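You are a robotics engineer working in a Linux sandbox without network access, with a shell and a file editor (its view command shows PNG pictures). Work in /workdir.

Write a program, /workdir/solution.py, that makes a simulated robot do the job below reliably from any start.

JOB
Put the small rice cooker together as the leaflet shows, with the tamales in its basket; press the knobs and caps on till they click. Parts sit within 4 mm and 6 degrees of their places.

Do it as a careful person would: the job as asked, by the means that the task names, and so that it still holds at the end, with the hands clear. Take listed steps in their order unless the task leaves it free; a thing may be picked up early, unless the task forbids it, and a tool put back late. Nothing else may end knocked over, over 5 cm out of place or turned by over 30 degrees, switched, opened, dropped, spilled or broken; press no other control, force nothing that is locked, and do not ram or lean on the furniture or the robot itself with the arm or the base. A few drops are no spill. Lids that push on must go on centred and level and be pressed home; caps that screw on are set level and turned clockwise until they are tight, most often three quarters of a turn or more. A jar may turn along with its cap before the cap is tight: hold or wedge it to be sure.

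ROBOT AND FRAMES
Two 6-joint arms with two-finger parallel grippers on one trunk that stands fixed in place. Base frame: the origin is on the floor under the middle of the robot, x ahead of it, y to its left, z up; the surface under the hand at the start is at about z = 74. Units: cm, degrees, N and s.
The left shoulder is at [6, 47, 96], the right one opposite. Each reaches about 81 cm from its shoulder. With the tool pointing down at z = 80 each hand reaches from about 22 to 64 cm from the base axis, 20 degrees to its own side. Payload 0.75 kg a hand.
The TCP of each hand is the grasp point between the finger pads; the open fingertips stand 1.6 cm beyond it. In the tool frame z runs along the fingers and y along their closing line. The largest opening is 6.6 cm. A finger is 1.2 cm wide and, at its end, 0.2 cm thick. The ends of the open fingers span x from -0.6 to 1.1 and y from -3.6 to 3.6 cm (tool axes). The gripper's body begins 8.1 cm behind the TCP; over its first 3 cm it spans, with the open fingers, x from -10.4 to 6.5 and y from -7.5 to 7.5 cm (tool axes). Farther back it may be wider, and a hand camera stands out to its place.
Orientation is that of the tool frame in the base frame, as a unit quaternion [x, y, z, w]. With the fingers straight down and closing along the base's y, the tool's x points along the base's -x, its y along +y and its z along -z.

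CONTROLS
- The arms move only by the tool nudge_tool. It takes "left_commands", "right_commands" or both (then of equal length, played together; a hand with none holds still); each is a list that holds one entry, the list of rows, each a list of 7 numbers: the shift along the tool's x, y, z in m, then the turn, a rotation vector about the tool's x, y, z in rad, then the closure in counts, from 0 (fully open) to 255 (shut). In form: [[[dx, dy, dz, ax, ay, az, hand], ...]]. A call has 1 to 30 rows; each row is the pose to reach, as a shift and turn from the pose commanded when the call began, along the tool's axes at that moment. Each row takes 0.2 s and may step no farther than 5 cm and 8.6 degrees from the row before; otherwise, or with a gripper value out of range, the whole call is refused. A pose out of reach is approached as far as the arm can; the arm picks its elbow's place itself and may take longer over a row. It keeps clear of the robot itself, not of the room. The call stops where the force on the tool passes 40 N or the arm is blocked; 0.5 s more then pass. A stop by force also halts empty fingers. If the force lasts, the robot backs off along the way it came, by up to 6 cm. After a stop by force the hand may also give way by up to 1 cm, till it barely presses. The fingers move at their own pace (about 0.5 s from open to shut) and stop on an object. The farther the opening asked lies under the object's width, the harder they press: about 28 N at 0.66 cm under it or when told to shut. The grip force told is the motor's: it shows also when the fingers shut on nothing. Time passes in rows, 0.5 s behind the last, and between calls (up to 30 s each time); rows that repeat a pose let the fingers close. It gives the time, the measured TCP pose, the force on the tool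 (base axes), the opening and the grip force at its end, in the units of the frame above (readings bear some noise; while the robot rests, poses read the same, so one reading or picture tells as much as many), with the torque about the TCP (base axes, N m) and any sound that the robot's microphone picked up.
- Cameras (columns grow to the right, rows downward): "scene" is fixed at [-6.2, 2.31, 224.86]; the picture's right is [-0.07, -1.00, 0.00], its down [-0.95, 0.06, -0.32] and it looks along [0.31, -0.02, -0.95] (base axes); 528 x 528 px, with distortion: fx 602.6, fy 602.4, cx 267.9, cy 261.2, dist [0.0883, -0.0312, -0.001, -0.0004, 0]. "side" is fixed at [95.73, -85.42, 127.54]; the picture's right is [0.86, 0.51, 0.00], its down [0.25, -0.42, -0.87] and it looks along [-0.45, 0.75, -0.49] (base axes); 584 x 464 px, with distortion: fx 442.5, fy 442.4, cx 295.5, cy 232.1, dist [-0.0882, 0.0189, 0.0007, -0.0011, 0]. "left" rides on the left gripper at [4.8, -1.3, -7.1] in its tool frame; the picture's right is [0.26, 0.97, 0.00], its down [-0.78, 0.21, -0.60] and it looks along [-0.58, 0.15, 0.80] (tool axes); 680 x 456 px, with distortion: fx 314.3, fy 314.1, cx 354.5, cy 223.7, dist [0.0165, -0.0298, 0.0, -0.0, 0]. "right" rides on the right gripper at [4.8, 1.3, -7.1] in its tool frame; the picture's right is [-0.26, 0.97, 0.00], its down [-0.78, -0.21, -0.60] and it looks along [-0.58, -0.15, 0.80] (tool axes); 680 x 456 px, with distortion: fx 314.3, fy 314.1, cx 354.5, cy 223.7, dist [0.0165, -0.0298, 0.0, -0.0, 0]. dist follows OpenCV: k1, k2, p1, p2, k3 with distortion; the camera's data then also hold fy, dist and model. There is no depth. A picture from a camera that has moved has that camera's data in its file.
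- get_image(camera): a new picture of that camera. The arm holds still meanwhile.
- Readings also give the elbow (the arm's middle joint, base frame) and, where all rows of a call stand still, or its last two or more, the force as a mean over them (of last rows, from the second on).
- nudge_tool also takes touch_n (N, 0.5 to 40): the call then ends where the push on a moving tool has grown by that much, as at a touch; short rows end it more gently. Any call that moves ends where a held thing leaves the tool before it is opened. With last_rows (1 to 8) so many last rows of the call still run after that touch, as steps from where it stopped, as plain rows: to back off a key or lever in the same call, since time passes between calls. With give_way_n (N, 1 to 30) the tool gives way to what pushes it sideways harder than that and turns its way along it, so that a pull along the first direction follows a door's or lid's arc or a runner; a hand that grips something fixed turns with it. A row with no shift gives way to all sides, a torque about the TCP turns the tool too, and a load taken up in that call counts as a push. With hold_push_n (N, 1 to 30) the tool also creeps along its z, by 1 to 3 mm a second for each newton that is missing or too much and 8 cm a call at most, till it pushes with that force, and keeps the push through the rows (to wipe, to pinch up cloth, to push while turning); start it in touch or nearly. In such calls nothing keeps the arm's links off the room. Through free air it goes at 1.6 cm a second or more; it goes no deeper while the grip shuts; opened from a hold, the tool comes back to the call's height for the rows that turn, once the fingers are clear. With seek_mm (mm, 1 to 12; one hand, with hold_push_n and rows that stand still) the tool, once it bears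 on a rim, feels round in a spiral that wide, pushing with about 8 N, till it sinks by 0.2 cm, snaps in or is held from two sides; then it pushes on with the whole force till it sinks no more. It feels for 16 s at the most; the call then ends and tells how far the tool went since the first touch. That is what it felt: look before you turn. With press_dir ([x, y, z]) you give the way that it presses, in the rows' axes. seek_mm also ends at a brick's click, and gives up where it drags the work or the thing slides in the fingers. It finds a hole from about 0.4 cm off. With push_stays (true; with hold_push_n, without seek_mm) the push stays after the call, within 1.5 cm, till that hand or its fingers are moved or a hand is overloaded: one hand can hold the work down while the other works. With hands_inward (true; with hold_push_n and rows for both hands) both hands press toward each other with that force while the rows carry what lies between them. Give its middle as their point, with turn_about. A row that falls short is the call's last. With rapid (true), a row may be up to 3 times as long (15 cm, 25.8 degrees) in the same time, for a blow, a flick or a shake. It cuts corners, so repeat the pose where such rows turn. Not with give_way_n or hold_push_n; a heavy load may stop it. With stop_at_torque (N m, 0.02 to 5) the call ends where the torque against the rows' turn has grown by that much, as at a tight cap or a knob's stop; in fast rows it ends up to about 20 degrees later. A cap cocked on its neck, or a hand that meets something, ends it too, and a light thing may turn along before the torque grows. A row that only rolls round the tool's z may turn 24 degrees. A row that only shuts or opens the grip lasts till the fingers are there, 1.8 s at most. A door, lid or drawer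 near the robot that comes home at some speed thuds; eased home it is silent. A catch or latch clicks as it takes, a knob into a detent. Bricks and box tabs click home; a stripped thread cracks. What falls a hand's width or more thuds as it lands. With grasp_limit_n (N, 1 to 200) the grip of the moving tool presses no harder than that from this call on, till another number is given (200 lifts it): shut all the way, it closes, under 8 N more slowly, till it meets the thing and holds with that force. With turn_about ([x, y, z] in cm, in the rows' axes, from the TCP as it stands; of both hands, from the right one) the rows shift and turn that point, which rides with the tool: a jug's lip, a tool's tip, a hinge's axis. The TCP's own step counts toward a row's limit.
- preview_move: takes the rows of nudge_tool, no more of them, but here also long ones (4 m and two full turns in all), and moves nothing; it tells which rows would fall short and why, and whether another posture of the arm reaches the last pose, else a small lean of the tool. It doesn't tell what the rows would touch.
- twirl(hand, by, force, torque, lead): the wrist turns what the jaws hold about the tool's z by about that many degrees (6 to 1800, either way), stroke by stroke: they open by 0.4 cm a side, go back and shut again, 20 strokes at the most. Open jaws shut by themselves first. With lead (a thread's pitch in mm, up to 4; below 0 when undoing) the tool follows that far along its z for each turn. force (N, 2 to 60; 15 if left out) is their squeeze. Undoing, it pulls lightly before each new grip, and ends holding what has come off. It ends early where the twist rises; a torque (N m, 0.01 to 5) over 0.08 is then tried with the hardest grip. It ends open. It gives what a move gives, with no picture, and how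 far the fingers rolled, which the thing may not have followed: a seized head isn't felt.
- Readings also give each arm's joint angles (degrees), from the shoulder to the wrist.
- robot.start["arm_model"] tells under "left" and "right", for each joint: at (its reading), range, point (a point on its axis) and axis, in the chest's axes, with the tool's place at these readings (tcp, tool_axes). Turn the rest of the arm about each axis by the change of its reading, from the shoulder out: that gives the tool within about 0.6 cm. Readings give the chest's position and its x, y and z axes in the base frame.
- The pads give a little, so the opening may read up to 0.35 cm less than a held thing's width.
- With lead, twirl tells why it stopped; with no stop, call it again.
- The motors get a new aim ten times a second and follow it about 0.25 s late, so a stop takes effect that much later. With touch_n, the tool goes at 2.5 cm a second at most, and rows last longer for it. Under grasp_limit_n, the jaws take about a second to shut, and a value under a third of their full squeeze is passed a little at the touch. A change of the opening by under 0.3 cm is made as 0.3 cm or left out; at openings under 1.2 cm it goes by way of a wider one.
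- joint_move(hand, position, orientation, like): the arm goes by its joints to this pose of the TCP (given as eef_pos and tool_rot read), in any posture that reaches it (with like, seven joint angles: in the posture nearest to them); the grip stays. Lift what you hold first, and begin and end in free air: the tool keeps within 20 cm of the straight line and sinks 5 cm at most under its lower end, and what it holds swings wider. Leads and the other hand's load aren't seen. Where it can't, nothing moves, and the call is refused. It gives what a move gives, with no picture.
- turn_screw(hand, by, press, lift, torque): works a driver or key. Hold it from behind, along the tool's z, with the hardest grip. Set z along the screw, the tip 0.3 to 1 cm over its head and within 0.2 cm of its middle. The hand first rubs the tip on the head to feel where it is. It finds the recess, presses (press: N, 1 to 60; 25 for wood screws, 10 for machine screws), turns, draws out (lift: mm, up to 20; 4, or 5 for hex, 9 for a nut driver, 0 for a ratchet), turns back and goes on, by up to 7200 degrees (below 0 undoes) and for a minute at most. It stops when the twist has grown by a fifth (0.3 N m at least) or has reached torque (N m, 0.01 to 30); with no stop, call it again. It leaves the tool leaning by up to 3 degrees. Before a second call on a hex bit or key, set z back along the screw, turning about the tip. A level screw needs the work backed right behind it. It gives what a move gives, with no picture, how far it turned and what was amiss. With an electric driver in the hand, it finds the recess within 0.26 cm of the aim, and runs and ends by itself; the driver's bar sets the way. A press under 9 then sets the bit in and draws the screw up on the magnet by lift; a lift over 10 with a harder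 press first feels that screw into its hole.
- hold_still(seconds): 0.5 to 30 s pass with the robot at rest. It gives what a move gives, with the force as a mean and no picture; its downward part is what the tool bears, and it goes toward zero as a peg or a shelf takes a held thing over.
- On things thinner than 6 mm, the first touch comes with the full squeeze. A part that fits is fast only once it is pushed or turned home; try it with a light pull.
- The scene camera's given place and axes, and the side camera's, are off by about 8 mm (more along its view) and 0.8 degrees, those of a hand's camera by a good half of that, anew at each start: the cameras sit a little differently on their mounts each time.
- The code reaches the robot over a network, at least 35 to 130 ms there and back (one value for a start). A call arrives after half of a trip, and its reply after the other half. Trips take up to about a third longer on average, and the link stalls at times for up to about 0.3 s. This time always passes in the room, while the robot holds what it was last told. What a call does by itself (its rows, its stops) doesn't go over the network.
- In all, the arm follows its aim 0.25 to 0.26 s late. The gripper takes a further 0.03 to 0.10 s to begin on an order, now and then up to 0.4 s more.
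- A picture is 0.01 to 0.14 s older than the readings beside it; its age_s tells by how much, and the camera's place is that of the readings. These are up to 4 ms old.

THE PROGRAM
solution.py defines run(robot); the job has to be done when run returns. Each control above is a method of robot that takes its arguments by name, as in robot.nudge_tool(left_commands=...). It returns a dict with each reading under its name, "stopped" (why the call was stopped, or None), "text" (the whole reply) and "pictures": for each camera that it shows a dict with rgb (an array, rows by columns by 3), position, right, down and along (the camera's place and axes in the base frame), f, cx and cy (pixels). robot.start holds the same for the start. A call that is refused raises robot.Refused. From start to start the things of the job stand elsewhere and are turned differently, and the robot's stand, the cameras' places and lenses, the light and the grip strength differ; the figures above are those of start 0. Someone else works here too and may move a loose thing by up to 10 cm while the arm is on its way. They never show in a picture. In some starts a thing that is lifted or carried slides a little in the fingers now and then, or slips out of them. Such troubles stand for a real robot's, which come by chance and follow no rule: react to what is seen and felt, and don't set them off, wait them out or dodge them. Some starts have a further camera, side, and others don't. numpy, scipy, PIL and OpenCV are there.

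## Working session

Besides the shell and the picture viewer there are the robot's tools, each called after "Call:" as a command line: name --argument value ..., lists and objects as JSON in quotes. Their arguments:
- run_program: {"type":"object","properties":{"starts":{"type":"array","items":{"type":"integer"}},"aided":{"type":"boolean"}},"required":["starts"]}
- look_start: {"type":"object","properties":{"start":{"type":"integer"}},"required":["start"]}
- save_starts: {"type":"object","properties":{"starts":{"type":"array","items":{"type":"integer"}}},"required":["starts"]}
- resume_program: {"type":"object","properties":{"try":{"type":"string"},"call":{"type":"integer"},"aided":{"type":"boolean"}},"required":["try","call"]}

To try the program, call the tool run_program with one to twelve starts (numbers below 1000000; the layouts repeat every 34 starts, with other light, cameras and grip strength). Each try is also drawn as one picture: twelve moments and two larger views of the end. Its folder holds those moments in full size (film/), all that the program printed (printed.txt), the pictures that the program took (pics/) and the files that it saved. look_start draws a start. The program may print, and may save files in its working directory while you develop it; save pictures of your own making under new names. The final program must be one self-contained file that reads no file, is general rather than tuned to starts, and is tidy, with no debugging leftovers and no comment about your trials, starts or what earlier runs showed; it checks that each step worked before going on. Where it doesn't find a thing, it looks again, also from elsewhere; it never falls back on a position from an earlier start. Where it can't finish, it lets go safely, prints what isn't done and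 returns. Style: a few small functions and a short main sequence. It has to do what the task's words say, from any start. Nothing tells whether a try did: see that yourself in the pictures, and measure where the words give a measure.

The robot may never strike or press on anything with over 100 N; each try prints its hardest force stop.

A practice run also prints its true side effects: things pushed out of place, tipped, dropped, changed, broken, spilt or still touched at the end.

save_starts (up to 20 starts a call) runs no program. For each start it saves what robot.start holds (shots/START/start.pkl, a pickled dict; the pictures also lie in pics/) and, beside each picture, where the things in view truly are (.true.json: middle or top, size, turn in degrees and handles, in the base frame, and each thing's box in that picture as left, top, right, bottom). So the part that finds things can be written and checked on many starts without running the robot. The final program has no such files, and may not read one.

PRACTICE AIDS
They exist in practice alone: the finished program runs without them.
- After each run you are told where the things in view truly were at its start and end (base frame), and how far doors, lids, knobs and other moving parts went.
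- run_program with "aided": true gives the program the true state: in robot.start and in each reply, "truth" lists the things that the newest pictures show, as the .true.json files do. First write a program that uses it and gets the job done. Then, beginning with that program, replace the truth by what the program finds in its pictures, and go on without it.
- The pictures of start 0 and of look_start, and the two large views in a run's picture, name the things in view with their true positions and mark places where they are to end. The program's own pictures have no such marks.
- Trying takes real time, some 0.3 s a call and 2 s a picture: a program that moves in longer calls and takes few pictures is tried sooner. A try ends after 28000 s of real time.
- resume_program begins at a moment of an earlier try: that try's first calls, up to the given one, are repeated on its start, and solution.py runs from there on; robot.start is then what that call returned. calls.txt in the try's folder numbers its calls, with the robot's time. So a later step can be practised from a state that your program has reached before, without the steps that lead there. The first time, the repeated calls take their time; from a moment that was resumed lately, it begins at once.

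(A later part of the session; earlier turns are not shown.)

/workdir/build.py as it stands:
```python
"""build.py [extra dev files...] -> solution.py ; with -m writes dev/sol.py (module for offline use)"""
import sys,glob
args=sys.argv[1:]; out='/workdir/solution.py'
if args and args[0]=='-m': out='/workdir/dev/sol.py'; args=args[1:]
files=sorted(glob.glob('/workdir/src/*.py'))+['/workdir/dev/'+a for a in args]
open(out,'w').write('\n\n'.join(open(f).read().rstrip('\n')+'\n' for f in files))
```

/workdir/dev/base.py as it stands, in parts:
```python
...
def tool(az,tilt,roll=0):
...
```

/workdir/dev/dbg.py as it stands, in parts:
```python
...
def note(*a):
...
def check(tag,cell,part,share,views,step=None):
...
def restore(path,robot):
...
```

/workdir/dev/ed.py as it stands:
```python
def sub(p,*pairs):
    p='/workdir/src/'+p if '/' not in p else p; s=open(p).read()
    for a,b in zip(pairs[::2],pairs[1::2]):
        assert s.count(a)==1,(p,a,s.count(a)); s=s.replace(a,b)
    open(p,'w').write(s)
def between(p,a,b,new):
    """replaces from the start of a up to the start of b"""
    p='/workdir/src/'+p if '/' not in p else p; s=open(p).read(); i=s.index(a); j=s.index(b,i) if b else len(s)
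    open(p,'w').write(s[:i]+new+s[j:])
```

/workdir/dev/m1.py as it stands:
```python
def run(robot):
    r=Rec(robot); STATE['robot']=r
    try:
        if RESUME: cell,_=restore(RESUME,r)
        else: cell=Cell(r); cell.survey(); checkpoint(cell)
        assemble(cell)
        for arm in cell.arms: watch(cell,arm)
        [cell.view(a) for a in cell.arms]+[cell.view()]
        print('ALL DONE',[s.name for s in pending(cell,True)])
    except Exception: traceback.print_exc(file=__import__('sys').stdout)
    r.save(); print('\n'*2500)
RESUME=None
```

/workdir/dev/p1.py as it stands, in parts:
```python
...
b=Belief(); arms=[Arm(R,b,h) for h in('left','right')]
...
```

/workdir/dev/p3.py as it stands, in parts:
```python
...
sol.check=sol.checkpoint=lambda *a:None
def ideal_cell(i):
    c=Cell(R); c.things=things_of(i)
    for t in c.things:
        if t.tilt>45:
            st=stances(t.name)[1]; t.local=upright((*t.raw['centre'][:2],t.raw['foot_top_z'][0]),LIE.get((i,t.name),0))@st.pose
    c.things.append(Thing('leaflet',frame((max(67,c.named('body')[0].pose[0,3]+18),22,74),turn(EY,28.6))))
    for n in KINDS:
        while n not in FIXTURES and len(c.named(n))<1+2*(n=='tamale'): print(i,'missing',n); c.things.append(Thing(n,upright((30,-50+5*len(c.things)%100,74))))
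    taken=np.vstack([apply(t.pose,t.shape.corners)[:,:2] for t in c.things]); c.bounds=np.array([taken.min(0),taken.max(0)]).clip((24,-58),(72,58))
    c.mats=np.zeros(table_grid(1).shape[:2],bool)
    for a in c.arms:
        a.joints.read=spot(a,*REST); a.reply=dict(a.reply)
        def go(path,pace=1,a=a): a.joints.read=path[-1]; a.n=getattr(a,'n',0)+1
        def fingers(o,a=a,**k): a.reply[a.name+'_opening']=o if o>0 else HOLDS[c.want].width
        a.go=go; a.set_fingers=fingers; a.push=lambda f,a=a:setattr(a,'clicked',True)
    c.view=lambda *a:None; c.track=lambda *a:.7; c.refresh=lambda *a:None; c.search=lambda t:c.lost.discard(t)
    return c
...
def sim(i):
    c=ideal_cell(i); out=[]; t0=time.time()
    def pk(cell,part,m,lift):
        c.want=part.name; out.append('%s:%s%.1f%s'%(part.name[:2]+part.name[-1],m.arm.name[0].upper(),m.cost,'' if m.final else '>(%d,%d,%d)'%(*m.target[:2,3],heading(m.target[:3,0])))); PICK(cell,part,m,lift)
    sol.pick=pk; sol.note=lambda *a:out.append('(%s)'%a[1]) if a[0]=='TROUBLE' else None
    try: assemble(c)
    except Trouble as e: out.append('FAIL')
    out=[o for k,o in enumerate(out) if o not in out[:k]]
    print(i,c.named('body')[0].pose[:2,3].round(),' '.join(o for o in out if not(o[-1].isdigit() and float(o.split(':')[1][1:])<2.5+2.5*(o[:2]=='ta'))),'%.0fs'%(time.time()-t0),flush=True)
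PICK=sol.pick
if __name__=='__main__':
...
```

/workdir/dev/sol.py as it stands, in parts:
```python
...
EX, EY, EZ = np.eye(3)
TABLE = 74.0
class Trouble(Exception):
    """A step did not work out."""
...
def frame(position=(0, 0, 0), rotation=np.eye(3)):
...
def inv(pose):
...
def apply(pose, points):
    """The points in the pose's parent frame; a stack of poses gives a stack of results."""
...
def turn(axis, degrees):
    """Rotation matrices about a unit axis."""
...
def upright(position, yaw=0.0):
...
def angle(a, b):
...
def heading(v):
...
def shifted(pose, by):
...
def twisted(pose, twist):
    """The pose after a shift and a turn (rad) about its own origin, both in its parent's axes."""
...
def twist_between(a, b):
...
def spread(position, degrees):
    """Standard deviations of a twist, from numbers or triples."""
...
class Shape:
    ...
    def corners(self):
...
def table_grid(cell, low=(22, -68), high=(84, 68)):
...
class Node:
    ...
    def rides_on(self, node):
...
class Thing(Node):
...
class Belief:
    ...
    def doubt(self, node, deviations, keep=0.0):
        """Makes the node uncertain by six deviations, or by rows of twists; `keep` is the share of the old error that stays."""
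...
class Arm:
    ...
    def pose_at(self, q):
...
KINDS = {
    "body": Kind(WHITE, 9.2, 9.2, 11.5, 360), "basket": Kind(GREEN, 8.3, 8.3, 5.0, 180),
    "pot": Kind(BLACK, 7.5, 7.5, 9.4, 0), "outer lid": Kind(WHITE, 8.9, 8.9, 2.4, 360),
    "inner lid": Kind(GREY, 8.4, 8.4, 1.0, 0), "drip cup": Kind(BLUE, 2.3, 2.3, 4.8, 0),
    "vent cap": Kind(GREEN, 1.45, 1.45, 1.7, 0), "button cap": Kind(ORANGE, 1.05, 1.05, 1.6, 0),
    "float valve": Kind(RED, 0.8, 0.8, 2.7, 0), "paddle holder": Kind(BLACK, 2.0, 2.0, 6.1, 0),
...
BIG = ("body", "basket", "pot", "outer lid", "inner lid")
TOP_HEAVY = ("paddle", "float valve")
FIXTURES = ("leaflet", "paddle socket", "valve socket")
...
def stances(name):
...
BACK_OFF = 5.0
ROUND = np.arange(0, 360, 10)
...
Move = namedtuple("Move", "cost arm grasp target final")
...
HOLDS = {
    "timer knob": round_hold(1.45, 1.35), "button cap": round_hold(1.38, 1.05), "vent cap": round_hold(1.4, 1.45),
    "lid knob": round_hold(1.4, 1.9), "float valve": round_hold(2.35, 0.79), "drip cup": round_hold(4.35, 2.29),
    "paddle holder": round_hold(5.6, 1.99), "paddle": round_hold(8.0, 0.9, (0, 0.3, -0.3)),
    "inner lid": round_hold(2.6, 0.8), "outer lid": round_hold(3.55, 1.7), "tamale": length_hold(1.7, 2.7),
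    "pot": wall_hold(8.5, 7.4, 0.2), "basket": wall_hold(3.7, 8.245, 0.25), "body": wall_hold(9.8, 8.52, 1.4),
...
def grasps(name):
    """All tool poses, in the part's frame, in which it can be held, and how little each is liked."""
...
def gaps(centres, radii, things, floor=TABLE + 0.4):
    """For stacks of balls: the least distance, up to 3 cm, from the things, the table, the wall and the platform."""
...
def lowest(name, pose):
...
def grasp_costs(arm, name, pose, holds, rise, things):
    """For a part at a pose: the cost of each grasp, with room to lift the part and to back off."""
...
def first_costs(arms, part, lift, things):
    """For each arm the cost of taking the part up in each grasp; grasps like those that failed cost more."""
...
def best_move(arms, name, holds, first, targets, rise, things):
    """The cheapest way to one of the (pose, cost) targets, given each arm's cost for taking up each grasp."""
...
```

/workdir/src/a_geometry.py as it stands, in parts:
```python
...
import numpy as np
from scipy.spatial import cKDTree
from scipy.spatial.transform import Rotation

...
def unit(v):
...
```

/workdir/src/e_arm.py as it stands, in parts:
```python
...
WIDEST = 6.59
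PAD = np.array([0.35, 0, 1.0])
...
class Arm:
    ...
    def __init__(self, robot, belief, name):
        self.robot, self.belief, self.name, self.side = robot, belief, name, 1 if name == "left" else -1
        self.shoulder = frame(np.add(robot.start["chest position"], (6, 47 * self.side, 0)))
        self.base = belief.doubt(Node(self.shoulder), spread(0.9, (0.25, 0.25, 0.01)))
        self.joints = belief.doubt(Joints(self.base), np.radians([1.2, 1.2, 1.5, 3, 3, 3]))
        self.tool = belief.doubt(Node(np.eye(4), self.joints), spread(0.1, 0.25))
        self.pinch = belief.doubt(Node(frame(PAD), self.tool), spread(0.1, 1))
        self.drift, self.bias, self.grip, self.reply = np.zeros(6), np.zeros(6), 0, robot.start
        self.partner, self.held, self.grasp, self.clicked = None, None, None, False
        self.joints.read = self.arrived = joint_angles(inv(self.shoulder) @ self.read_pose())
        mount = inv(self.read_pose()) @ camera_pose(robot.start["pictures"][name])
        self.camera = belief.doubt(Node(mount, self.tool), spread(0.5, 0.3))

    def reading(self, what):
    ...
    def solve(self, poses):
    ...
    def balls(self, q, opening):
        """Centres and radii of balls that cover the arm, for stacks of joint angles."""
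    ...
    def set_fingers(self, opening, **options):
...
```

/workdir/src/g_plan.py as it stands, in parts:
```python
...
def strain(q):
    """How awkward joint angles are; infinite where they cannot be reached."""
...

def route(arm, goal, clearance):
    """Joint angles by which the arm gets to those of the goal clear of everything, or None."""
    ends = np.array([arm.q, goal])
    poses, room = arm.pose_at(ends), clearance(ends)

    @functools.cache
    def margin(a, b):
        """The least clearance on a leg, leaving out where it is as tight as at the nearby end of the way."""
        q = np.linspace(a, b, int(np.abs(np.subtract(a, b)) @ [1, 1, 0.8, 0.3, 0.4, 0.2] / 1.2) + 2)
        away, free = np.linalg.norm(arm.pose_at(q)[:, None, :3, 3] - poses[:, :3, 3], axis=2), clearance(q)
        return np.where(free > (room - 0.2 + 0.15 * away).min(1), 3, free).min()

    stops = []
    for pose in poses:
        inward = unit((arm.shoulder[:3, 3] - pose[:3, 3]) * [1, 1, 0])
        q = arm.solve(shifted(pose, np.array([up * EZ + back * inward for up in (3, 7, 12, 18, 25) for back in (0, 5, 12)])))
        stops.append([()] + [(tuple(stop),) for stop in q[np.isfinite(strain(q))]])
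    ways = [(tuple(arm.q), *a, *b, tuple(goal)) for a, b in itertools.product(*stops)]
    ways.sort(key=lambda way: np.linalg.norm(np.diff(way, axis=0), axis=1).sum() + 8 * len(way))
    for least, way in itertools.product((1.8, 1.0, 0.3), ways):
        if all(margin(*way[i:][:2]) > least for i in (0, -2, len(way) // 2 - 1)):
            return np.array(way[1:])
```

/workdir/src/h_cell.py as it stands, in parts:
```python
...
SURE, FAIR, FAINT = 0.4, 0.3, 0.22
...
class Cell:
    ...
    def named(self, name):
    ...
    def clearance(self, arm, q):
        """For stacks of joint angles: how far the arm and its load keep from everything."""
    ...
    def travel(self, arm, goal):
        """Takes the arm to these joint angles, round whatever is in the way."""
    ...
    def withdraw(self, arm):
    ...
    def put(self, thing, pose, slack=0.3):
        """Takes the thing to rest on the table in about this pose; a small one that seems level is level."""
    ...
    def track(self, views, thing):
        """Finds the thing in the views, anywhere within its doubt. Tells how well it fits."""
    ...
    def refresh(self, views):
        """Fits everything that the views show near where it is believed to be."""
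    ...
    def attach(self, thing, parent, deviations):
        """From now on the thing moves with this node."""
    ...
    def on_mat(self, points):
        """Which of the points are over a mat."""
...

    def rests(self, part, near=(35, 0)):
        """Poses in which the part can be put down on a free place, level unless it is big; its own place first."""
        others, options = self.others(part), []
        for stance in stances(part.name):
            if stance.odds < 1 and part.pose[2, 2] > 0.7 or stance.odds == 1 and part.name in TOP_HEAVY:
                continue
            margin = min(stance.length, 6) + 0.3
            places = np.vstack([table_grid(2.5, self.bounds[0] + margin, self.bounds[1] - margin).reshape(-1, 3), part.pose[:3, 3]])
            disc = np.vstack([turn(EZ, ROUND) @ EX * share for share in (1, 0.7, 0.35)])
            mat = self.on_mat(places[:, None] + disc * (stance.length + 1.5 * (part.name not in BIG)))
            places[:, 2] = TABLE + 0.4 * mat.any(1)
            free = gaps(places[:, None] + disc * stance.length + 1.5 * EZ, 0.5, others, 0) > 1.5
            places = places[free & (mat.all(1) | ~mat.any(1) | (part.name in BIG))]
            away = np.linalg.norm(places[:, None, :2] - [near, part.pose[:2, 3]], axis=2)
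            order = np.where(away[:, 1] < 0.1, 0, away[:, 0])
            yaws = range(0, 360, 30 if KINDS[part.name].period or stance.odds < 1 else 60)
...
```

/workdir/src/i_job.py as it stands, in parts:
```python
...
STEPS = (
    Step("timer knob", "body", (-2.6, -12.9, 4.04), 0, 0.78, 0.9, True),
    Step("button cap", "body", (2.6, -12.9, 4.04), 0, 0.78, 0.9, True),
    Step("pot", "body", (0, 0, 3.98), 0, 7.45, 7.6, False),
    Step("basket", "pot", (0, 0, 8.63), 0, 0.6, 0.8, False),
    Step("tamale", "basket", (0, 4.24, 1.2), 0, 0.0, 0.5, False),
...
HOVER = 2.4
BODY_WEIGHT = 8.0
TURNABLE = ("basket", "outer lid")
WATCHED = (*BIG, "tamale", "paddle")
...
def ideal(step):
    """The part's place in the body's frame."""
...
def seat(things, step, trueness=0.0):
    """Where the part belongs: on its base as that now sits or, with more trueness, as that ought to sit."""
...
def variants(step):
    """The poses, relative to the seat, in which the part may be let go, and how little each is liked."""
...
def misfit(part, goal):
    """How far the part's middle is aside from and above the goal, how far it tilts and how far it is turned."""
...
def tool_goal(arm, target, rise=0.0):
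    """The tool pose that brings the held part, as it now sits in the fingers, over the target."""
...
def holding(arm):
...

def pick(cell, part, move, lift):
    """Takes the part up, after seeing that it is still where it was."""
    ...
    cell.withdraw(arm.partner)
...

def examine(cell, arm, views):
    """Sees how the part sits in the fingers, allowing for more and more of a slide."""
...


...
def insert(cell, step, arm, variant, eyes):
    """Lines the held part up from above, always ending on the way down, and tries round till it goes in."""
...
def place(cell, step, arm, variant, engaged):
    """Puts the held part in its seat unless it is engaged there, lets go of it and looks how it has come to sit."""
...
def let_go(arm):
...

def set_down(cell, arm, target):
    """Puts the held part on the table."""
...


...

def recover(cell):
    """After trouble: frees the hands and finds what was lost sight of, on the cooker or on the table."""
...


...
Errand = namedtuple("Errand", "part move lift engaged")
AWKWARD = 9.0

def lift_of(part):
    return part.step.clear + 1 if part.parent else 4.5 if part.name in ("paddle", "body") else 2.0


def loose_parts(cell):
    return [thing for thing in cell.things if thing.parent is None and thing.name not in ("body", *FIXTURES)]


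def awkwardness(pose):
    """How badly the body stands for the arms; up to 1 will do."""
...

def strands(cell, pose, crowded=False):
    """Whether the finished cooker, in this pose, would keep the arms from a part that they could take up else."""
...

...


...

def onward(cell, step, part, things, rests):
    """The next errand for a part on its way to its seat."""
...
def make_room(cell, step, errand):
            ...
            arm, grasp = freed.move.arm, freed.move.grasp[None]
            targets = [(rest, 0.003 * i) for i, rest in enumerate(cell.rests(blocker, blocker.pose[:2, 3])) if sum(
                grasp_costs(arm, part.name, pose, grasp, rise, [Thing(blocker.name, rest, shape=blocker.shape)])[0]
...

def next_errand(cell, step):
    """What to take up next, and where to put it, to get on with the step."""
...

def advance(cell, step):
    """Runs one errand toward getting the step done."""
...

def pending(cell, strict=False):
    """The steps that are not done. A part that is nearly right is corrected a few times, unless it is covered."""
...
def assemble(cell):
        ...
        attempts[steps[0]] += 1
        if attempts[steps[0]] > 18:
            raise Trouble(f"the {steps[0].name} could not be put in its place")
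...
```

```bash
cd /workdir; cat > /tmp/e2.py <<'E'
import sys; sys.path.insert(0,'/workdir/dev')
from ed import *
between('h_cell.py','    def rests(',None,'''    def rests(self, part, near=(35, 0), ghosts=()):
        """Poses in which the part can be put down on a free place, level unless it is big; its own place first."""
        others, options = [*self.others(part), *ghosts], []
        for stance in stances(part.name):
            standing = stance.odds == 1
            if standing != (part.pose[2, 2] > 0.7) and standing == (part.name in TOP_HEAVY):
                continue
            margin = min(stance.length, 6) + 0.3
            places = np.vstack([table_grid(2.5, self.bounds[0] + margin, self.bounds[1] - margin).reshape(-1, 3), part.pose[:3, 3]])
            disc = np.vstack([turn(EZ, ROUND) @ EX * share for share in (1, 0.7, 0.35)])
            mat = self.on_mat(places[:, None] + disc * (stance.length + 1.5 * (part.name not in BIG)))
            places[:, 2] = TABLE + 0.4 * mat.any(1)
            room = np.vstack([disc * stance.length + height * EZ for height in (1.5, np.clip(stance.heights[0], 1.5, 7.5))])
            places = places[(gaps(places[:, None] + room, 0.5, others, 0) > 1.5) & (mat.all(1) | ~mat.any(1) | (part.name in BIG))]
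            away = np.linalg.norm(places[:, None, :2] - [near, part.pose[:2, 3]], axis=2)
            order = np.where(away[:, 1] < 0.1, 0, away[:, 0])
            yaws = range(0, 360, 60 if standing and not KINDS[part.name].period else 30)
            options += [(order[i], [upright(places[i], yaw) @ stance.pose for yaw in yaws]) for i in np.argsort(order)[:50]]
        return [pose for _, poses in sorted(options, key=lambda option: option[0]) for pose in poses]
''')
between('i_job.py','def pick(','def examine','''def opening_for(cell, part, move):
    """As wide an opening as there is room for round the part."""
    hold, q = HOLDS[part.name], move.arm.solve(part.pose @ move.grasp)
    openings = np.minimum(hold.width + np.maximum([3.0, 2.0, 1.4, 0], hold.room), WIDEST)
    rooms = np.array([gaps(*move.arm.balls(q, opening), cell.things, min(lowest(part.name, part.pose), TABLE + 0.4))
                      for opening in openings])
    return openings[np.argmax(rooms > min(0.3, rooms[-1] - 0.05))]


def reach_for(cell, part, move):
    """Brings the open fingers round the part, seeing on the way that it is still where it was."""
    arm, planned = move.arm, part.pose
    cell.withdraw(arm.partner)
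    arm.set_fingers(opening_for(cell, part, move))
    cell.travel(arm, arm.solve(part.pose @ move.grasp @ frame(-BACK_OFF * EZ)))
    for _ in range(2):
        view = cell.view(arm)
        share = cell.track([view], part)
        check("pick", cell, part, share, [view])  # DBG
        if share < (FAINT if part.name == "tamale" else FAIR):
            cell.lost.add(part)
            raise Trouble(f"the {part.name} is not where it was")
        cell.refresh([view])
        if np.linalg.norm(twist_between(planned, part.pose) / spread(1.5, 12)) > 1:
            raise Trouble(f"the {part.name} stands otherwise than was thought")
        for _ in range(3):
            lag = arm.lag(part.pose @ move.grasp)
            if np.linalg.norm(lag) > 0.22 and not (0 < lag[2] < 0.6 and arm.reading("contact_force")[2] > 9):
                arm.move(part.pose @ move.grasp)


def grip(cell, part, move):
    """Shuts the fingers on the part, which from then on rides with them."""
    arm, width, opening = move.arm, HOLDS[part.name].width, move.arm.opening
    cell.lost.add(part)
    arm.set_fingers(0, grasp_limit_n=5 if part.name == "tamale" else 200)
    note("grip", arm.opening, arm.reading("finger_force"), arm.lag(part.pose @ move.grasp), arm.reading("contact_force"))  # DBG
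    if not -0.55 < arm.opening - width < 0.3 or arm.opening < width / 2:
        arm.set_fingers(opening)
        raise Trouble(f"the fingers missed the {part.name}")
    aside = apply(inv(arm.tool.pose) @ part.pose @ move.grasp, PAD)[1]
    arm.pinch.local, arm.held, arm.grasp, arm.clicked, arm.snags = frame(PAD), part, move.grasp, False, 0
    cell.attach(part, arm.pinch, spread(0.02, 0.1))
    part.local = shifted(part.local, -aside * EY)
    cell.belief.doubt(arm.pinch, spread(0.1, 1.5 if part.name in WATCHED else 0.7))


def lift_up(cell, arm, height):
    lifted = shifted(arm.tool.pose, height * EZ)
    for _ in range(3):
        arm.move(lifted)
        if arm.lag(lifted)[2] > -0.8:
            break
    examine(cell, arm, [cell.view(arm)])


''')
between('i_job.py','def set_down(','def recover','''def put_down(cell, arm, target):
    """Lowers the held part to the target on the table, and lets go of it."""
    part = arm.held
    with contextlib.suppress(Trouble):
        arm.move(tool_goal(arm, target, 0.8))
        for _ in range(3):
            if arm.lag(tool_goal(arm, target))[2] > 0.15 and arm.reading("contact_force")[2] < 9:
                arm.move(tool_goal(arm, target, -0.1), 0.2)
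    cell.put(part, twisted(target, twist_between(target, part.pose) * [1, 1, 0, 0, 0, 1]))
    let_go(arm)


def carry(cell, arm, target):
    """Takes the held part to a place on the table."""
    cell.travel(arm, arm.solve(tool_goal(arm, target, HOVER)))
    with contextlib.suppress(Trouble):
        examine(cell, arm, [cell.view(arm)])
    put_down(cell, arm, target)


def drag(cell, arm, target):
    """Slides the body, which is too heavy to be carried, toward the target as far as it follows."""
    body, start = arm.held, arm.held.pose
    way = twist_between(start, target) * [1, 1, 0, 0, 0, 1]
    with contextlib.suppress(Trouble):
        for share in np.linspace(0, 1, int(np.linalg.norm(way * [1, 1, 0, 0, 0, 9]) / 2.5) + 2)[1:]:
            goal = tool_goal(arm, twisted(start, share * way), 0.2)
            arm.move(goal, 0.25)
            note("drag", round(share, 2), arm.lag(goal), arm.reading("contact_force"), arm.opening)  # DBG
            if np.linalg.norm(arm.lag(goal)) > 2.5:
                break
    cell.put(body, twisted(start, twist_between(start, body.pose) * [1, 1, 0, 0, 0, 1]))
    cell.lost.add(body)
    let_go(arm)


def free_hand(cell, arm):
    """Puts down what the hand holds, as a last resort right below it, and backs out from among the things."""
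    part, arm.snags = arm.held, arm.snags + 1
    arm.set_fingers(0 if part else max(arm.opening, 1))
    if holding(arm) and arm.snags < 4:
        grasp = np.array([arm.grasp, inv(part.pose) @ arm.tool.pose])
        rest = min(cell.rests(part), default=part.pose, key=lambda rest: grasp_costs(
            arm, part.name, rest, grasp, HOVER, cell.others(part)).clip(0, 50).sum())
        if cell.clearance(arm, arm.q[None])[0] < 0.5:
            arm.move(shifted(arm.tool.pose, 3 * EZ))
        carry(cell, arm, rest)
    elif holding(arm):
        with contextlib.suppress(Trouble):
            while lowest(part.name, part.pose) > TABLE + 0.2 and arm.reading("contact_force")[2] < 9:
                arm.move(shifted(arm.tool.pose, -0.7 * EZ))
    elif not part and cell.clearance(arm, arm.q[None])[0] < 1:
        with contextlib.suppress(Trouble):
            arm.move(arm.tool.pose @ frame(-BACK_OFF * EZ))
    if arm.held:
        below = part.step and misfit(part, seat(cell.things, part.step))[0] < 2
        part.parent, part.local = None, seat(cell.things, part.step) if below else upright((*part.pose[:2, 3], TABLE))
        cell.attach(part, cell.named(part.step.base)[0] if below else None, spread(0.3, 3))
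        cell.lost.add(part)
        let_go(arm)


''')
between('i_job.py','def lift_of','def loose_parts','''def lift_of(part):
    return part.step.clear + 1 if part.parent else 4.5 if part.name == "paddle" else 2.0


''')
between('i_job.py','def strands','def onward','''def finished(pose):
    """The big pieces of the finished cooker in this pose."""
    return [Thing("body", pose)] + [Thing(step.name, pose @ ideal(step)) for step in STEPS if step.name in BIG]


def strands(cell, pose, crowded=False):
    """Whether the finished cooker, in this pose, would keep the arms from a part that they could take up else."""
    def cost(part, things):
        crowd = [thing for thing in cell.others(part) if crowded and thing.name != "body"]
        return np.min(first_costs(cell.arms, part, lift_of(part), things + crowd))

    return any(cost(part, finished(pose)) > 4 > cost(part, []) for part in loose_parts(cell)
               if np.linalg.norm(part.pose[:3, 3] - pose[:3, 3]) < 24)


def clear_away(cell, part, rests, ghosts=()):
    """An errand that takes the part to one of the rests, an early one rather, or None."""
    others, targets = cell.others(part), [(rest, 0.003 * i) for i, rest in enumerate(rests)]
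    first = first_costs(cell.arms, part, lift_of(part), others)
    move = best_move(cell.arms, part.name, grasps(part.name)[0], first, targets, HOVER, [*others, *ghosts])
    return Errand(part, move._replace(final=False), lift_of(part), False) if move.cost < AWKWARD else None


def stroke(cell, body, way, others):
    """An errand that drags the body as far through these poses as one grasp allows, or None."""
    (holds, dislike), errand = grasps("body"), None
    worst = np.array(first_costs(cell.arms, body, 1, others))
    for pose in way[1:]:
        for arm, costs in zip(cell.arms, worst):
            ok = costs < 3
            costs[ok] = np.maximum(costs[ok], dislike[ok] + grasp_costs(arm, "body", pose, holds[ok], 1, others))
        if worst.min() < 3:
            side, i = np.unravel_index(worst.argmin(), worst.shape)
            errand = Errand(body, Move(worst.min(), cell.arms[side], holds[i], pose, False), 0, False)
    return errand


def stands(cell, body, others):
    """Better poses for the body, best first, each with the things that are in the way of sliding it there."""
    steps = np.mgrid[-7:8, -7:8, -11:12].reshape(3, -1).T
    poses = upright(body.pose[:3, 3] + steps * [1.5, 1.5, 0], heading(body.pose[:3, 0]) + 15 * steps[:, 2])
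    ways = (np.rint(np.linspace(0, steps, 12)).astype(int) - steps[0]) @ [15 * 23, 23, 1]
    (points, radii), foot = body.shape.skin, body.shape.corners[body.shape.corners[:, 2] < 1]
    rooms = np.array([np.concatenate([gaps(apply(batch, points), radii, [thing], 0) for batch in np.split(poses, 15)])
                      for thing in others])
    blocks = rooms[:, ways].min(1) < np.minimum(rooms[:, ways[0]] - 0.1, 1.2)
    troubles = [9 if thing.name in FIXTURES or np.min(first_costs(cell.arms, thing, lift_of(thing), cell.others(thing))) > 6
                else 0.3 + 0.3 * (thing.name in (*BIG, *TOP_HEAVY)) for thing in others]
    mats = cell.on_mat(apply(poses, foot)).sum(1)
    costs = (awkwardness(poses) + troubles @ blocks + 0.15 * (mats[ways].max(0) - mats[ways[0]]) - 0.1 * rooms.min(0).clip(1.2)
             + np.linalg.norm(steps * [0.03, 0.03, 0.02], axis=1))
    good = (awkwardness(poses) < max(awkwardness(body.pose) - 0.2, 0.88)) & steps.any(1) & (costs < 5)
    good &= apply(poses, foot)[..., 0].min(1) > cell.bounds[0, 0] - 3
    return [(poses[i], list(itertools.compress(others, blocks[:, i]))) for i in sorted(np.flatnonzero(good), key=costs.item)]


def bring_round(cell):
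    """An errand toward standing the empty body better, if it is too far, faces away or shuts a part off; else None."""
    body = cell.named("body")[0]
    if body.placings > 7 or any(thing.parent for thing in cell.things if thing.name in BIG):
        return None
    if awkwardness(body.pose) < 1 and not strands(cell, body.pose):
        return None
    others, body.placings = [thing for thing in cell.things if not thing.rides_on(body)], body.placings + 1
    for pose, blockers in stands(cell, body, others)[:150]:
        if awkwardness(pose) > 1 or not (strands(cell, pose) or strands(cell, pose, True)):
            way = [twisted(body.pose, share * twist_between(body.pose, pose)) for share in np.linspace(0, 1, 9)]
            ghosts = [Thing("body", stop) for stop in way[1:-1]] + finished(pose)
            errand = stroke(cell, body, way, [thing for thing in others if thing not in blockers])
            if errand and blockers:
                errand = clear_away(cell, blockers[0], cell.rests(blockers[0], blockers[0].pose[:2, 3], ghosts), ghosts)
            if errand:
                note("stand", pose[:2, 3], heading(pose[:3, 0]).round(), [thing.name for thing in blockers])  # DBG
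                return errand
    body.placings = np.inf


''')
between('i_job.py','''            targets = [(rest, 0.003 * i) for i, rest in enumerate(cell.rests(blocker''','def next_errand','''            rests = [rest for rest in cell.rests(blocker, blocker.pose[:2, 3]) if sum(
                grasp_costs(arm, part.name, pose, grasp, rise, [Thing(blocker.name, rest)])[0]
                for pose, rise in ((part.pose, freed.lift), (freed.move.target, HOVER))) < freed.move.cost + 0.2]
            if first := clear_away(cell, blocker, rests):
                return first
    return errand


''')
between('i_job.py','def advance','def pending','''def suited_target(cell, step, arm):
    """The pose in its seat that suits the way in which the held part has come to sit in the fingers."""
    part = arm.held
    targets = [(seat(cell.things, step) @ pose, cost) for pose, cost in variants(step)]
    move = best_move([arm], part.name, (inv(part.pose) @ arm.tool.pose)[None], [np.zeros(1)], targets,
                     step.clear + HOVER, cell.others(part))
    if move.arm is None:
        raise Trouble(f"the {part.name} is held the wrong way")
    return move.target


def advance(cell, step):
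    """Runs one errand toward getting the step done."""
    part, move, lift, engaged = next_errand(cell, step)
    part.step, variant = step if move.final else part.step, inv(seat(cell.things, step)) @ move.target
    note("plan", part.name, move.arm.name, round(move.cost, 2), move.final or (move.target[:2, 3].round(), heading(move.target[:3, 0]).round()), "engaged" * int(engaged), "tilt", angle(move.grasp[:3, 2], -EZ).round(), "lean", angle(variant[:3, 2], EZ).round(), variant[2, 3].round(1), move.grasp[0, 3].round(1))  # DBG
    part.failures.append(move)
    reach_for(cell, part, move)
    grip(cell, part, move)
    if part.name == "body":
        drag(cell, move.arm, move.target)
    else:
        lift_up(cell, move.arm, lift)
        if move.final and part.name == "paddle" and not engaged:
            variant = inv(seat(cell.things, step)) @ suited_target(cell, step, move.arm)
        place(cell, step, move.arm, variant, engaged) if move.final else carry(cell, move.arm, move.target)
    part.failures.pop()


''')
sub('i_job.py','BODY_WEIGHT = 8.0\n','','attempts[steps[0]] > 18','attempts[steps[0]] > 24')
sub('e_arm.py','self.partner, self.held, self.grasp, self.clicked = None, None, None, False','self.partner, self.held, self.grasp, self.clicked, self.snags = None, None, None, False, 0')
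E
python /tmp/e2.py; python build.py -m rec.py dbg.py
python - <<'E'
import sys; sys.path.insert(0,'/workdir/dev')
from ed import *
sub('dev/p3.py',"def pk(cell,part,m,lift):","def pk(cell,part,m):","PICK(cell,part,m,lift)","PICK(cell,part,m)","sol.pick=pk","sol.reach_for=pk","PICK=sol.pick","PICK=sol.reach_for",
"c.mats=np.zeros(table_grid(1).shape[:2],bool)","c.mats=mats_of(i)","def ideal_cell","""def mats_of(i):
    import glob,os
    for f in sorted(glob.glob('runs/01[456]*/ck_37.pkl')):
        if int(f.split('start')[1].split('/')[0])%34==i:
            import sol
            return restore(f,None)[0].mats
    return np.zeros(table_grid(1).shape[:2],bool)
def ideal_cell""","if a[0]=='TROUBLE' else None","if a[0]=='TROUBLE' else out.append('[%s]'%str(a[1:])) if a[0]=='stand' else None","if not(o[-1].isdigit() and","if not(o[-1].isdigit() and ':' in o and")
E
cd dev; (OMP_NUM_THREADS=1 python p3.py 6 17 4 7 > o1 2>&1 &) ; OMP_NUM_THREADS=1 timeout 550 python p3.py 2 10 12 28; cat o1
```

```text
2 [42.  6.] [(array([42.06,  6.4 ]), np.float64(-43.0), [])] boy:L0.0>(42,6,-43) 25s
10 [48.  4.] [(array([48.33,  3.51]), np.float64(-97.0), [])] boy:L0.0>(48,3,-97) 23s
12 [55.  8.] [(array([54.9,  8.4]), np.float64(-74.0), [])] boy:L0.0>(54,8,-74) bat:R2.2>(45,-10,90) (the left arm has no clear way) 51s
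28 [49.  4.] [(array([49.19,  3.61]), np.float64(-48.0), [])] boy:L0.0>(49,3,-47) 32s
6 [47.  4.] [(array([47.  ,  4.11]), np.float64(-57.0), [])] boy:L0.3>(46,4,-56) 22s
17 [46.  6.] [(array([46.2,  6.4]), np.float64(-44.0), [])] boy:L0.0>(46,6,-44) 25s
4 [56.  9.] [(array([55.6,  8.6]), np.float64(-91.0), [])] boy:L0.0>(55,8,-91) drp:R2.0>(41,-4,0) 31s
```

```bash
cd /workdir/dev; sleep 30; cat o1; cat p8.py
```

```text
6 [47.  4.] [(array([47.  ,  4.11]), np.float64(-57.0), [])] boy:L0.3>(46,4,-56) 22s
17 [46.  6.] [(array([46.2,  6.4]), np.float64(-44.0), [])] boy:L0.0>(46,6,-44) 25s
4 [56.  9.] [(array([55.6,  8.6]), np.float64(-91.0), [])] boy:L0.0>(55,8,-91) drp:R2.0>(41,-4,0) 31s
7 [45. -1.] bup:L2.1>(32,-2,0) (no arm can take the float valve to its place) FAIL 78s
from p3 import *
import traceback
i=int(sys.argv[1])
c=ideal_cell(i)
def pk(cell,part,m,lift):
    c.want=part.name; print(part.name,m.arm.name,round(m.cost,1),m.final,m.target[:3,3].round(1),heading(m.target[:3,0]).round(),'tilt',angle(m.grasp[:3,2],-EZ).round()); PICK(cell,part,m,lift)
sol.pick=pk
def nt(*a):
    if a[0]=='TROUBLE': traceback.print_exc(limit=-4,file=sys.stdout); raise SystemExit
sol.note=nt
assemble(c)
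```

```bash
cd /workdir/dev; sed -i 's/def pk(cell,part,m,lift)/def pk(cell,part,m)/; s/PICK(cell,part,m,lift)/PICK(cell,part,m)/; s/sol.pick=pk/sol.reach_for=pk/' p8.py; cat > p16.py <<'E'
from p3 import *
for i in sys.argv[1:]:
    c=ideal_cell(int(i)); body=c.named('body')[0]; print(i,body.pose[:3,3],heading(body.pose[:3,0]).round(),'awk %.2f'%awkwardness(body.pose),c.bounds.ravel())
    for p in loose_parts(c):
        if np.linalg.norm(p.pose[:3,3]-body.pose[:3,3])<24:
            f=lambda th:np.min(first_costs(c.arms,p,lift_of(p),th)).round(1)
            v=f([]),f([body]),f(finished(body.pose)),f(c.others(p))
            if max(v)>3: print('  ',p.name,p.pose[:2,3],'free,body,finished,all now',*v)
    if len(sys.argv)==2:
        S=stands(c,body,c.others(body)); print(len(S))
        for k,(pose,bl) in enumerate(S[:600]):
            s=strands(c,pose)
            if k<8 or not s: print(k,pose[:2,3],heading(pose[:3,0]).round(),[b.name for b in bl],s,strands(c,pose,True))
            if not s and k>100: break
E
OMP_NUM_THREADS=1 timeout 500 python p16.py 7 | head -40 & OMP_NUM_THREADS=1 python p16.py $(seq 0 33) > o2; wait; cat o2
```

```text
7 [45.4 -0.7 74. ] 1.0 awk 1.67 [ 26.47 -56.66  72.    53.75]
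   float valve [62.6  0.9] free,body,finished,all now 0.8 inf inf inf
   vent cap [60.3 -6.1] free,body,finished,all now 0.0 inf inf inf
1525
0 [46.9 -3.7] -89.0 [] True True
1 [45.4 -3.7] -89.0 [] True True
2 [46.9 -3.7] -119.0 [] True True
3 [46.9 -3.7] -104.0 [] True True
4 [45.4 -5.2] -89.0 [] True True
5 [46.9  3.8] -59.0 [] True True
6 [46.9 -5.2] -89.0 [] True True
7 [46.9 -5.2] -104.0 [] True True
106 [43.9 -3.7] -89.0 ['paddle holder'] False True
0 [51.8  -0.25 74.  ] -90.0 awk 0.89 [ 26.62 -57.04  72.    51.86]
1 [50.1  -2.05 74.  ] -90.0 awk 0.63 [ 26.68 -52.43  72.    54.55]
2 [37.56  4.9  74.  ] 2.0 awk 1.24 [ 24.   -52.86  72.    57.69]
3 [55.7  3.2 74. ] -89.0 awk 0.97 [ 34.58 -51.59  72.    56.29]
4 [60.1  4.1 74. ] -91.0 awk 1.27 [ 36.51 -49.61  72.    57.28]Traceback (most recent call last):
  File "/workdir/dev/p16.py", line 3, in <module>
    c=ideal_cell(int(i)); body=c.named('body')[0]; print(i,body.pose[:3,3],heading(body.pose[:3,0]).round(),'awk %.2f'%awkwardness(body.pose),c.bounds.ravel())
  File "/workdir/dev/p3.py", line 22, in ideal_cell
    c.mats=mats_of(i)
           ~~~~~~~^^^
  File "/workdir/dev/p3.py", line 11, in mats_of
    return restore(f,None)[0].mats
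           ^^^^^^^^^^^^^^^^^^^^^^^
AttributeError: 'Cell' object has no attribute 'mats'
```

```bash
cd /workdir; python - <<'E'
import sys; sys.path.insert(0,'/workdir/dev')
from ed import *
sub('i_job.py','''    def cost(part, things):
        crowd = [thing for thing in cell.others(part) if crowded and thing.name != "body"]
        return np.min(first_costs(cell.arms, part, lift_of(part), things + crowd))
''','''    def cost(part, things):
        gone = ["body", *itertools.takewhile(part.name.__ne__, (step.name for step in STEPS))]
        crowd = [thing for thing in cell.others(part) if crowded and thing.name not in gone]
        return np.min(first_costs(cell.arms, part, lift_of(part), things + crowd))
''','''    good = (awkwardness(poses) < max(awkwardness(body.pose) - 0.2, 0.88)) & steps.any(1) & (costs < 5)
    good &= apply(poses, foot)[..., 0].min(1) > cell.bounds[0, 0] - 3
    return [(poses[i], list(itertools.compress(others, blocks[:, i]))) for i in sorted(np.flatnonzero(good), key=costs.item)]
''','''    good = (awkwardness(poses) < max(awkwardness(body.pose) - 0.2, 0.88)) & steps.any(1)
    costs = np.where(good & (apply(poses, foot)[..., 0].min(1) > cell.bounds[0, 0] - 3), costs, 9).reshape(-1, 23)
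    good = (costs < 5) & (costs <= np.sort(costs)[:, 2:3])
    return [(poses[i], list(itertools.compress(others, blocks[:, i]))) for i in sorted(np.flatnonzero(good), key=costs.item)]
''','stands(cell, body, others)[:150]','stands(cell, body, others)')
sub('dev/p3.py',"runs/01[456]*","runs/01[56]*")
E
python build.py -m rec.py dbg.py; cd dev; OMP_NUM_THREADS=1 timeout 500 python p3.py 7 | head -40 & OMP_NUM_THREADS=1 python p16.py $(seq 5 33) > o2; wait; cat o2
```

```text
7 [44. -2.] [(array([43.9, -3.7]), np.float64(-89.0), ['paddle holder'])] par:R0.1>(36,-24,0) [(array([43.9, -2.2]), np.float64(-89.0), [])] boy:L0.0>(43,-2,-88) (the left arm has no clear way) 54s
5 [49.5 -1.9 74. ] -91.0 awk 0.60 [ 26.71 -56.36  72.    55.25]
6 [48.5   4.11 74.  ] 93.0 awk 2.78 [ 27.04 -50.63  72.    56.09]
7 [45.4 -0.7 74. ] 1.0 awk 1.67 [ 26.47 -56.66  72.    53.75]
   float valve [62.6  0.9] free,body,finished,all now 0.8 inf inf inf
   vent cap [60.3 -6.1] free,body,finished,all now 0.0 inf inf inf
8 [50.69 -1.54 74.  ] -92.0 awk 0.71 [ 28.71 -57.04  72.    54.82]
9 [51.4  -0.46 74.  ] -88.0 awk 0.84 [ 27.36 -56.99  72.    45.79]
10 [49.83  0.51 74.  ] -172.0 awk 1.52 [ 27.11 -47.53  72.    57.69]
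11 [51.2  -0.16 74.  ] -88.0 awk 0.85 [ 26.74 -58.    72.    49.44]
12 [56.4  2.4 74. ] -89.0 awk 1.08 [ 31.67 -49.19  72.    58.  ]
   float valve [71.4 16.8] free,body,finished,all now 0.4 0.4 0.4 inf
13 [56.2   1.35 74.  ] -90.0 awk 1.14 [ 31.58 -51.33  72.    56.78]
14 [50.1  -2.05 74.  ] -90.0 awk 0.63 [ 27.5  -58.    72.    54.99]
15 [47.6 -4.3 74. ] -89.0 awk 0.31 [ 26.57 -58.    72.    54.59]
16 [56.6   2.63 74.  ] -84.0 awk 1.08 [ 29.71 -54.84  72.    53.52]
17 [47.7  9.4 74. ] 91.0 awk 2.57 [ 27.63 -48.95  72.    57.  ]
18 [50.1   7.95 74.  ] -90.0 awk 0.57 [ 26.9  -42.35  72.    57.5 ]
19 [50.4  -0.76 74.  ] -88.0 awk 0.75 [ 27.97 -55.24  72.    45.69]
20 [49.08 -1.94 74.  ] -94.0 awk 0.56 [ 26.67 -57.14  72.    52.24]
   button cap [63.8 10. ] free,body,finished,all now 0.1 0.1 0.1 inf
21 [49.7 -1.  74. ] -91.0 awk 0.68 [ 28.63 -51.24  72.    56.19]
22 [56.3  -0.81 74.  ] -85.0 awk 1.19 [ 32.41 -57.32  72.    52.38]
23 [50.2  -1.46 74.  ] -88.0 awk 0.68 [ 26.77 -51.24  72.    52.99]
24 [55.7  4.8 74. ] -89.0 awk 0.86 [ 32.25 -53.69  72.    57.35]
25 [50.5  -3.25 74.  ] -90.0 awk 0.57 [ 28.46 -54.21  72.    49.35]
26 [49.6  -3.31 74.  ] -87.0 awk 0.50 [ 26.   -58.    72.    56.48]
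27 [55.1   2.95 74.  ] -90.0 awk 0.94 [ 31.95 -58.    72.    57.69]
28 [50.69 -2.39 74.  ] -93.0 awk 0.65 [ 26.95 -58.    72.    50.64]
   vent cap [67.3 -8.8] free,body,finished,all now 0.6 inf inf inf
29 [51.39 -4.34 74.  ] -92.0 awk 0.56 [ 28.21 -57.76  72.    51.1 ]
30 [49.8  -3.86 74.  ] -88.0 awk 0.47 [ 27.43 -56.19  72.    45.6 ]
31 [51.42 -2.96 74.  ] -101.0 awk 0.66 [ 26.91 -57.21  72.    51.35]
32 [51.2  -1.45 74.  ] -90.0 awk 0.75 [ 27.04 -55.61  72.    54.34]
33 [50.8 -0.8 74. ] -91.0 awk 0.77 [ 26.63 -55.3   72.    49.75]
```

```bash
cd /workdir/dev; OMP_NUM_THREADS=1 timeout 500 python p8.py 7 > o1 2>&1 & OMP_NUM_THREADS=1 python p8.py 12 > o2 2>&1; wait; tail -22 o1; tail -22 o2
```

```text
button cap left 0.0 True [31.1 -5.  78. ] 121.0 tilt 20.0
pot left 0.0 True [43.9 -2.2 78.4] -89.0 tilt 20.0
basket right 0.0 True [43.9 -2.2 86.6] -89.0 tilt 20.0
tamale left 3.0 True [48.1 -2.1 87.9] -89.0 tilt 35.0
tamale left 2.4 True [39.7 -2.3 87.9] -89.0 tilt 20.0
tamale left 3.3 True [43.9 -2.2 88.3] -89.0 tilt 25.0
inner lid right 0.0 True [43.9 -2.2 90.9] -89.0 tilt 20.0
outer lid left 0.2 True [43.9 -2.2 91.1] -89.0 tilt 30.0
float valve left 2.4 True [43.8  3.3 92.2] -179.0 tilt 60.0
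Traceback (most recent call last):
  File "/workdir/dev/sol.py", line 1962, in assemble
    recover(cell) if troubled or cell.lost else advance(cell, steps[0])
                                                ~~~~~~~^^^^^^^^^^^^^^^^
  File "/workdir/dev/sol.py", line 1935, in advance
    place(cell, step, move.arm, variant, engaged) if move.final else carry(cell, move.arm, move.target)
    ~~~~~^^^^^^^^^^^^^^^^^^^^^^^^^^^^^^^^^^^^^^^^
  File "/workdir/dev/sol.py", line 1649, in place
    cell.travel(arm, arm.solve(tool_goal(arm, seat(cell.things, step) @ variant, step.clear + HOVER)))
    ~~~~~~~~~~~^^^^^^^^^^^^^^^^^^^^^^^^^^^^^^^^^^^^^^^^^^^^^^^^^^^^^^^^^^^^^^^^^^^^^^^^^^^^^^^^^^^^^^^
  File "/workdir/dev/sol.py", line 1168, in travel
    raise Trouble(f"the {arm.name} arm has no clear way")
sol.Trouble: the left arm has no clear way
body left 0.0 False [54.9  8.4 74. ] -74.0 tilt 25.0
timer knob left 0.0 True [41.8  7.3 78. ] -74.0 tilt 20.0
button cap left 0.0 True [43.2  2.3 78. ] -14.0 tilt 20.0
pot left 0.0 True [54.9  8.4 78.4] -74.0 tilt 20.0
basket right 2.2 False [ 45.5 -10.4  74.4] 90.0 tilt 40.0
basket left 0.0 True [54.9  8.4 86.6] 106.0 tilt 30.0
Traceback (most recent call last):
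  File "/workdir/dev/sol.py", line 1962, in assemble
    recover(cell) if troubled or cell.lost else advance(cell, steps[0])
                                                ~~~~~~~^^^^^^^^^^^^^^^^
  File "/workdir/dev/sol.py", line 1935, in advance
    place(cell, step, move.arm, variant, engaged) if move.final else carry(cell, move.arm, move.target)
    ~~~~~^^^^^^^^^^^^^^^^^^^^^^^^^^^^^^^^^^^^^^^^
  File "/workdir/dev/sol.py", line 1649, in place
    cell.travel(arm, arm.solve(tool_goal(arm, seat(cell.things, step) @ variant, step.clear + HOVER)))
    ~~~~~~~~~~~^^^^^^^^^^^^^^^^^^^^^^^^^^^^^^^^^^^^^^^^^^^^^^^^^^^^^^^^^^^^^^^^^^^^^^^^^^^^^^^^^^^^^^^
  File "/workdir/dev/sol.py", line 1168, in travel
    raise Trouble(f"the {arm.name} arm has no clear way")
sol.Trouble: the left arm has no clear way
```

```bash
cd /workdir; python - <<'E'
import sys; sys.path.insert(0,'/workdir/dev')
from ed import *
between('g_plan.py','def route(',None,'''def route(arm, goal, clearance):
    """Joint angles by which the arm gets to those of the goal clear of everything, or None."""
    ends = np.array([arm.q, goal])
    poses, room, stops = arm.pose_at(ends), clearance(ends), ends

    def spare(q):
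        """The clearances at these joint angles, leaving out where it is as tight as at a nearby end of the way."""
        away, free = np.linalg.norm(arm.pose_at(q)[:, None, :3, 3] - poses[:, :3, 3], axis=2), clearance(q)
        return np.where(free > (room - 0.2 + 0.15 * away).min(1), 3, free)

    @functools.cache
    def margin(i, j):
        count = int(np.abs(stops[i] - stops[j]) @ [1, 1, 0.8, 0.3, 0.4, 0.2] / 1.2) + 2
        return spare(np.linspace(stops[i], stops[j], count)).min()

    for pose in poses:
        inward = unit((arm.shoulder[:3, 3] - pose[:3, 3]) * [1, 1, 0])
        shifts = np.array(list(itertools.product((3, 7, 12, 18, 25), (0, 5, 12), (0, -8, 8))))
        q = arm.solve(shifted(pose, shifts @ [EZ, inward, np.cross(EZ, inward)]))
        stops = np.vstack([stops, q[np.isfinite(strain(q))]])
    for least in (1.8, 1.0, 0.3):
        usable = spare(stops) > least
        lengths = np.where(usable & usable[:, None], np.linalg.norm(stops - stops[:, None], axis=2) + 8, np.inf)
        while (onto := dijkstra(lengths, indices=1, return_predecessors=True)[1])[0] >= 0:
            way = [0]
            while way[-1] != 1:
                way.append(onto[way[-1]])
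            tight = next((leg for leg in zip(way, way[1:]) if margin(*sorted(leg)) <= least), None)
            if tight is None:
                return stops[way[1:]]
            lengths[tight, tight[::-1]] = np.inf
''')
sub('a_geometry.py','from scipy.spatial import cKDTree\n','from scipy.sparse.csgraph import dijkstra\n')
E
grep -n cKDTree src/*.py; python build.py -m rec.py dbg.py; cd dev; OMP_NUM_THREADS=1 timeout 570 python p3.py 7 0 15 32 14 19 23 > o1 2>&1 & OMP_NUM_THREADS=1 timeout 570 python p3.py 12 13 16 22 26 27 25 > o2 2>&1; wait; cat o1 o2
```

```text
7 [44. -2.] [(array([43.9, -3.7]), np.float64(-89.0), ['paddle holder'])] par:R0.1>(36,-24,0) [(array([43.9, -2.2]), np.float64(-89.0), [])] boy:L0.0>(43,-2,-88) 59s
0 [52. -0.]  38s
15 [48. -4.] pae:R5.7>(44,-39,-150) 27s
32 [51. -1.] pae:R6.3>(41,-26,30) 34s
14 [50. -2.] tae:L8.0>(41,21,90) 42s
19 [50. -1.]  34s
23 [50. -1.]  32s
12 [55.  8.] [(array([54.9,  8.4]), np.float64(-74.0), [])] boy:L0.0>(54,8,-74) bat:R2.2>(45,-10,90) (the left arm has no clear way) 90s
13 [53.  7.] [(array([53.2 ,  7.35]), np.float64(-75.0), [])] boy:L0.0>(53,7,-75) 32s
16 [51.  6.] [(array([50.6 ,  5.63]), np.float64(-54.0), [])] boy:L0.0>(50,5,-54) 25s
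22 [46. -2.] [(array([45.8 , -2.31]), np.float64(-85.0), [])] boy:R0.0>(45,-2,-85) 34s
26 [50. -3.]  30s
27 [55.  3.] tae:L6.3 drp:R2.0>(34,-2,0) 34s
25 [50. -3.] tae:L7.2>(35,9,59) fle:L6.9>(54,40,0) 51s
```

```bash
cd /workdir; python - <<'E'
import sys; sys.path.insert(0,'/workdir/dev')
from ed import *
sub('h_cell.py','for height in (1.5, np.clip(stance.heights[0], 1.5, 7.5))]','for height in (1.5, 7.5)]')
E
python build.py -m rec.py dbg.py; cd dev; OMP_NUM_THREADS=1 timeout 570 python p3.py 12 > o1 2>&1 ; cat o1; cd ..; python build.py rec.py dbg.py m1.py; cat dev/score.py
```

```text
12 [55.  8.] [(array([54.9,  8.4]), np.float64(-74.0), [])] boy:L0.0>(54,8,-74) bat:R2.4>(57,-32,59) 45s
"""true errors of the parts against their bases, from an aided log: score.py RUN [trace start name]"""
import sys,glob,pickle,numpy as np
N={'small cooker body':'body','small inner pot':'pot','steamer basket':'basket','rice paddle':'paddle'}
def rot(a): a=np.radians(a); return np.array([[np.cos(a),-np.sin(a),0],[np.sin(a),np.cos(a),0],[0,0,1]])
def wrap(a,p): return (a+p/2)%p-p/2
# centre offsets in the base's frame
P={'timer knob':('body',(-2.6,-12.9,-.8),0),'button cap':('body',(2.6,-12.9,-.9),0),'pot':('body',(0,0,3.0),0),'basket':('pot',(0,0,6.4),180),'tamale':('basket',(0,4.24,-.1),180),
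'inner lid':('basket',(0,0,4.4),0),'outer lid':('inner lid',(0,0,-.4),360),'float valve':('outer lid',(-5.5,0,.5),0),'vent cap':('outer lid',(5.5,0,1.3),0),'lid knob':('inner lid',(0,0,2.7),0),
'paddle holder':('body',(9.3,-8.4,1.2),0),'drip cup':('body',(-9.3,-8.4,1.9),0),'paddle':('paddle holder',(0,0,6.0),180)}
def errors(T):
    """T: name -> list of truth"""
    out={}; b=T['body'][0]
    for n,(base,off,per) in P.items():
        if n not in T or base not in T: continue
        B=T[base][0]; c=np.array(B['centre'])+(rot(b['yaw'])@[.15,2.7,0] if base=='body' else 0); yaw=B['yaw'] if base in('basket','outer lid') else b['yaw']
        for x in T[n]:
            d=rot(yaw).T@(x['centre']-c); k=n
            if n=='tamale': l=int(np.clip(round(d[1]/4.24),-1,1)); d=d-np.array(off)*[1,l,1]; k='tamale%d'%l
            else: d=d-off
            if np.linalg.norm(d)<2.5: out[k]=(d,wrap(x['yaw']-yaw-47.9*(n=='paddle'),per) if per else 0,x['tilt'])
    return out
def states(log):
    T={}
    for i,(n,k,o,t) in enumerate(log):
        now={}
        for x in o.get('truth') or []: now.setdefault(N.get(x['name'],x['name']),[]).append(x)
        T.update(now); yield i,T,now
if __name__=='__main__':
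  for run in sorted(glob.glob('/workdir/runs/%s_start%s'%(sys.argv[1],sys.argv[2] if len(sys.argv)>2 else '*'))):
    log=pickle.load(open(run+'/log.pkl','rb')); E={}; last=None
    for i,T,now in states(log):
        if 'body' not in T: continue
        e={k:v for k,v in errors(T).items() if k.rstrip('-01') in now and P[k.rstrip('-01')][0] in now}; E.update(e)
        if len(sys.argv)>3:
            s=' '.join('%s(%.1f %.1f %.1f|%d T%d)'%(k[:2]+k[-2:],*v[0],v[1],v[2]) for k,v in e.items() if k.rstrip('-01') in sys.argv[3].split(','))
            if s and s!=last: print(i,s); last=s
    print(run.split('start')[1].ljust(4),len(E),' '.join('%s %.1f%s%s'%(k[:2]+k[-1],10*np.linalg.norm(v[0]),'/%d'%v[1] if abs(v[1])>2.5 else '','/T%d'%v[2] if v[2]>1 else '') for k,v in E.items() if np.linalg.norm(v[0])>.25 or abs(v[1])>2.5 or v[2]>1))
```

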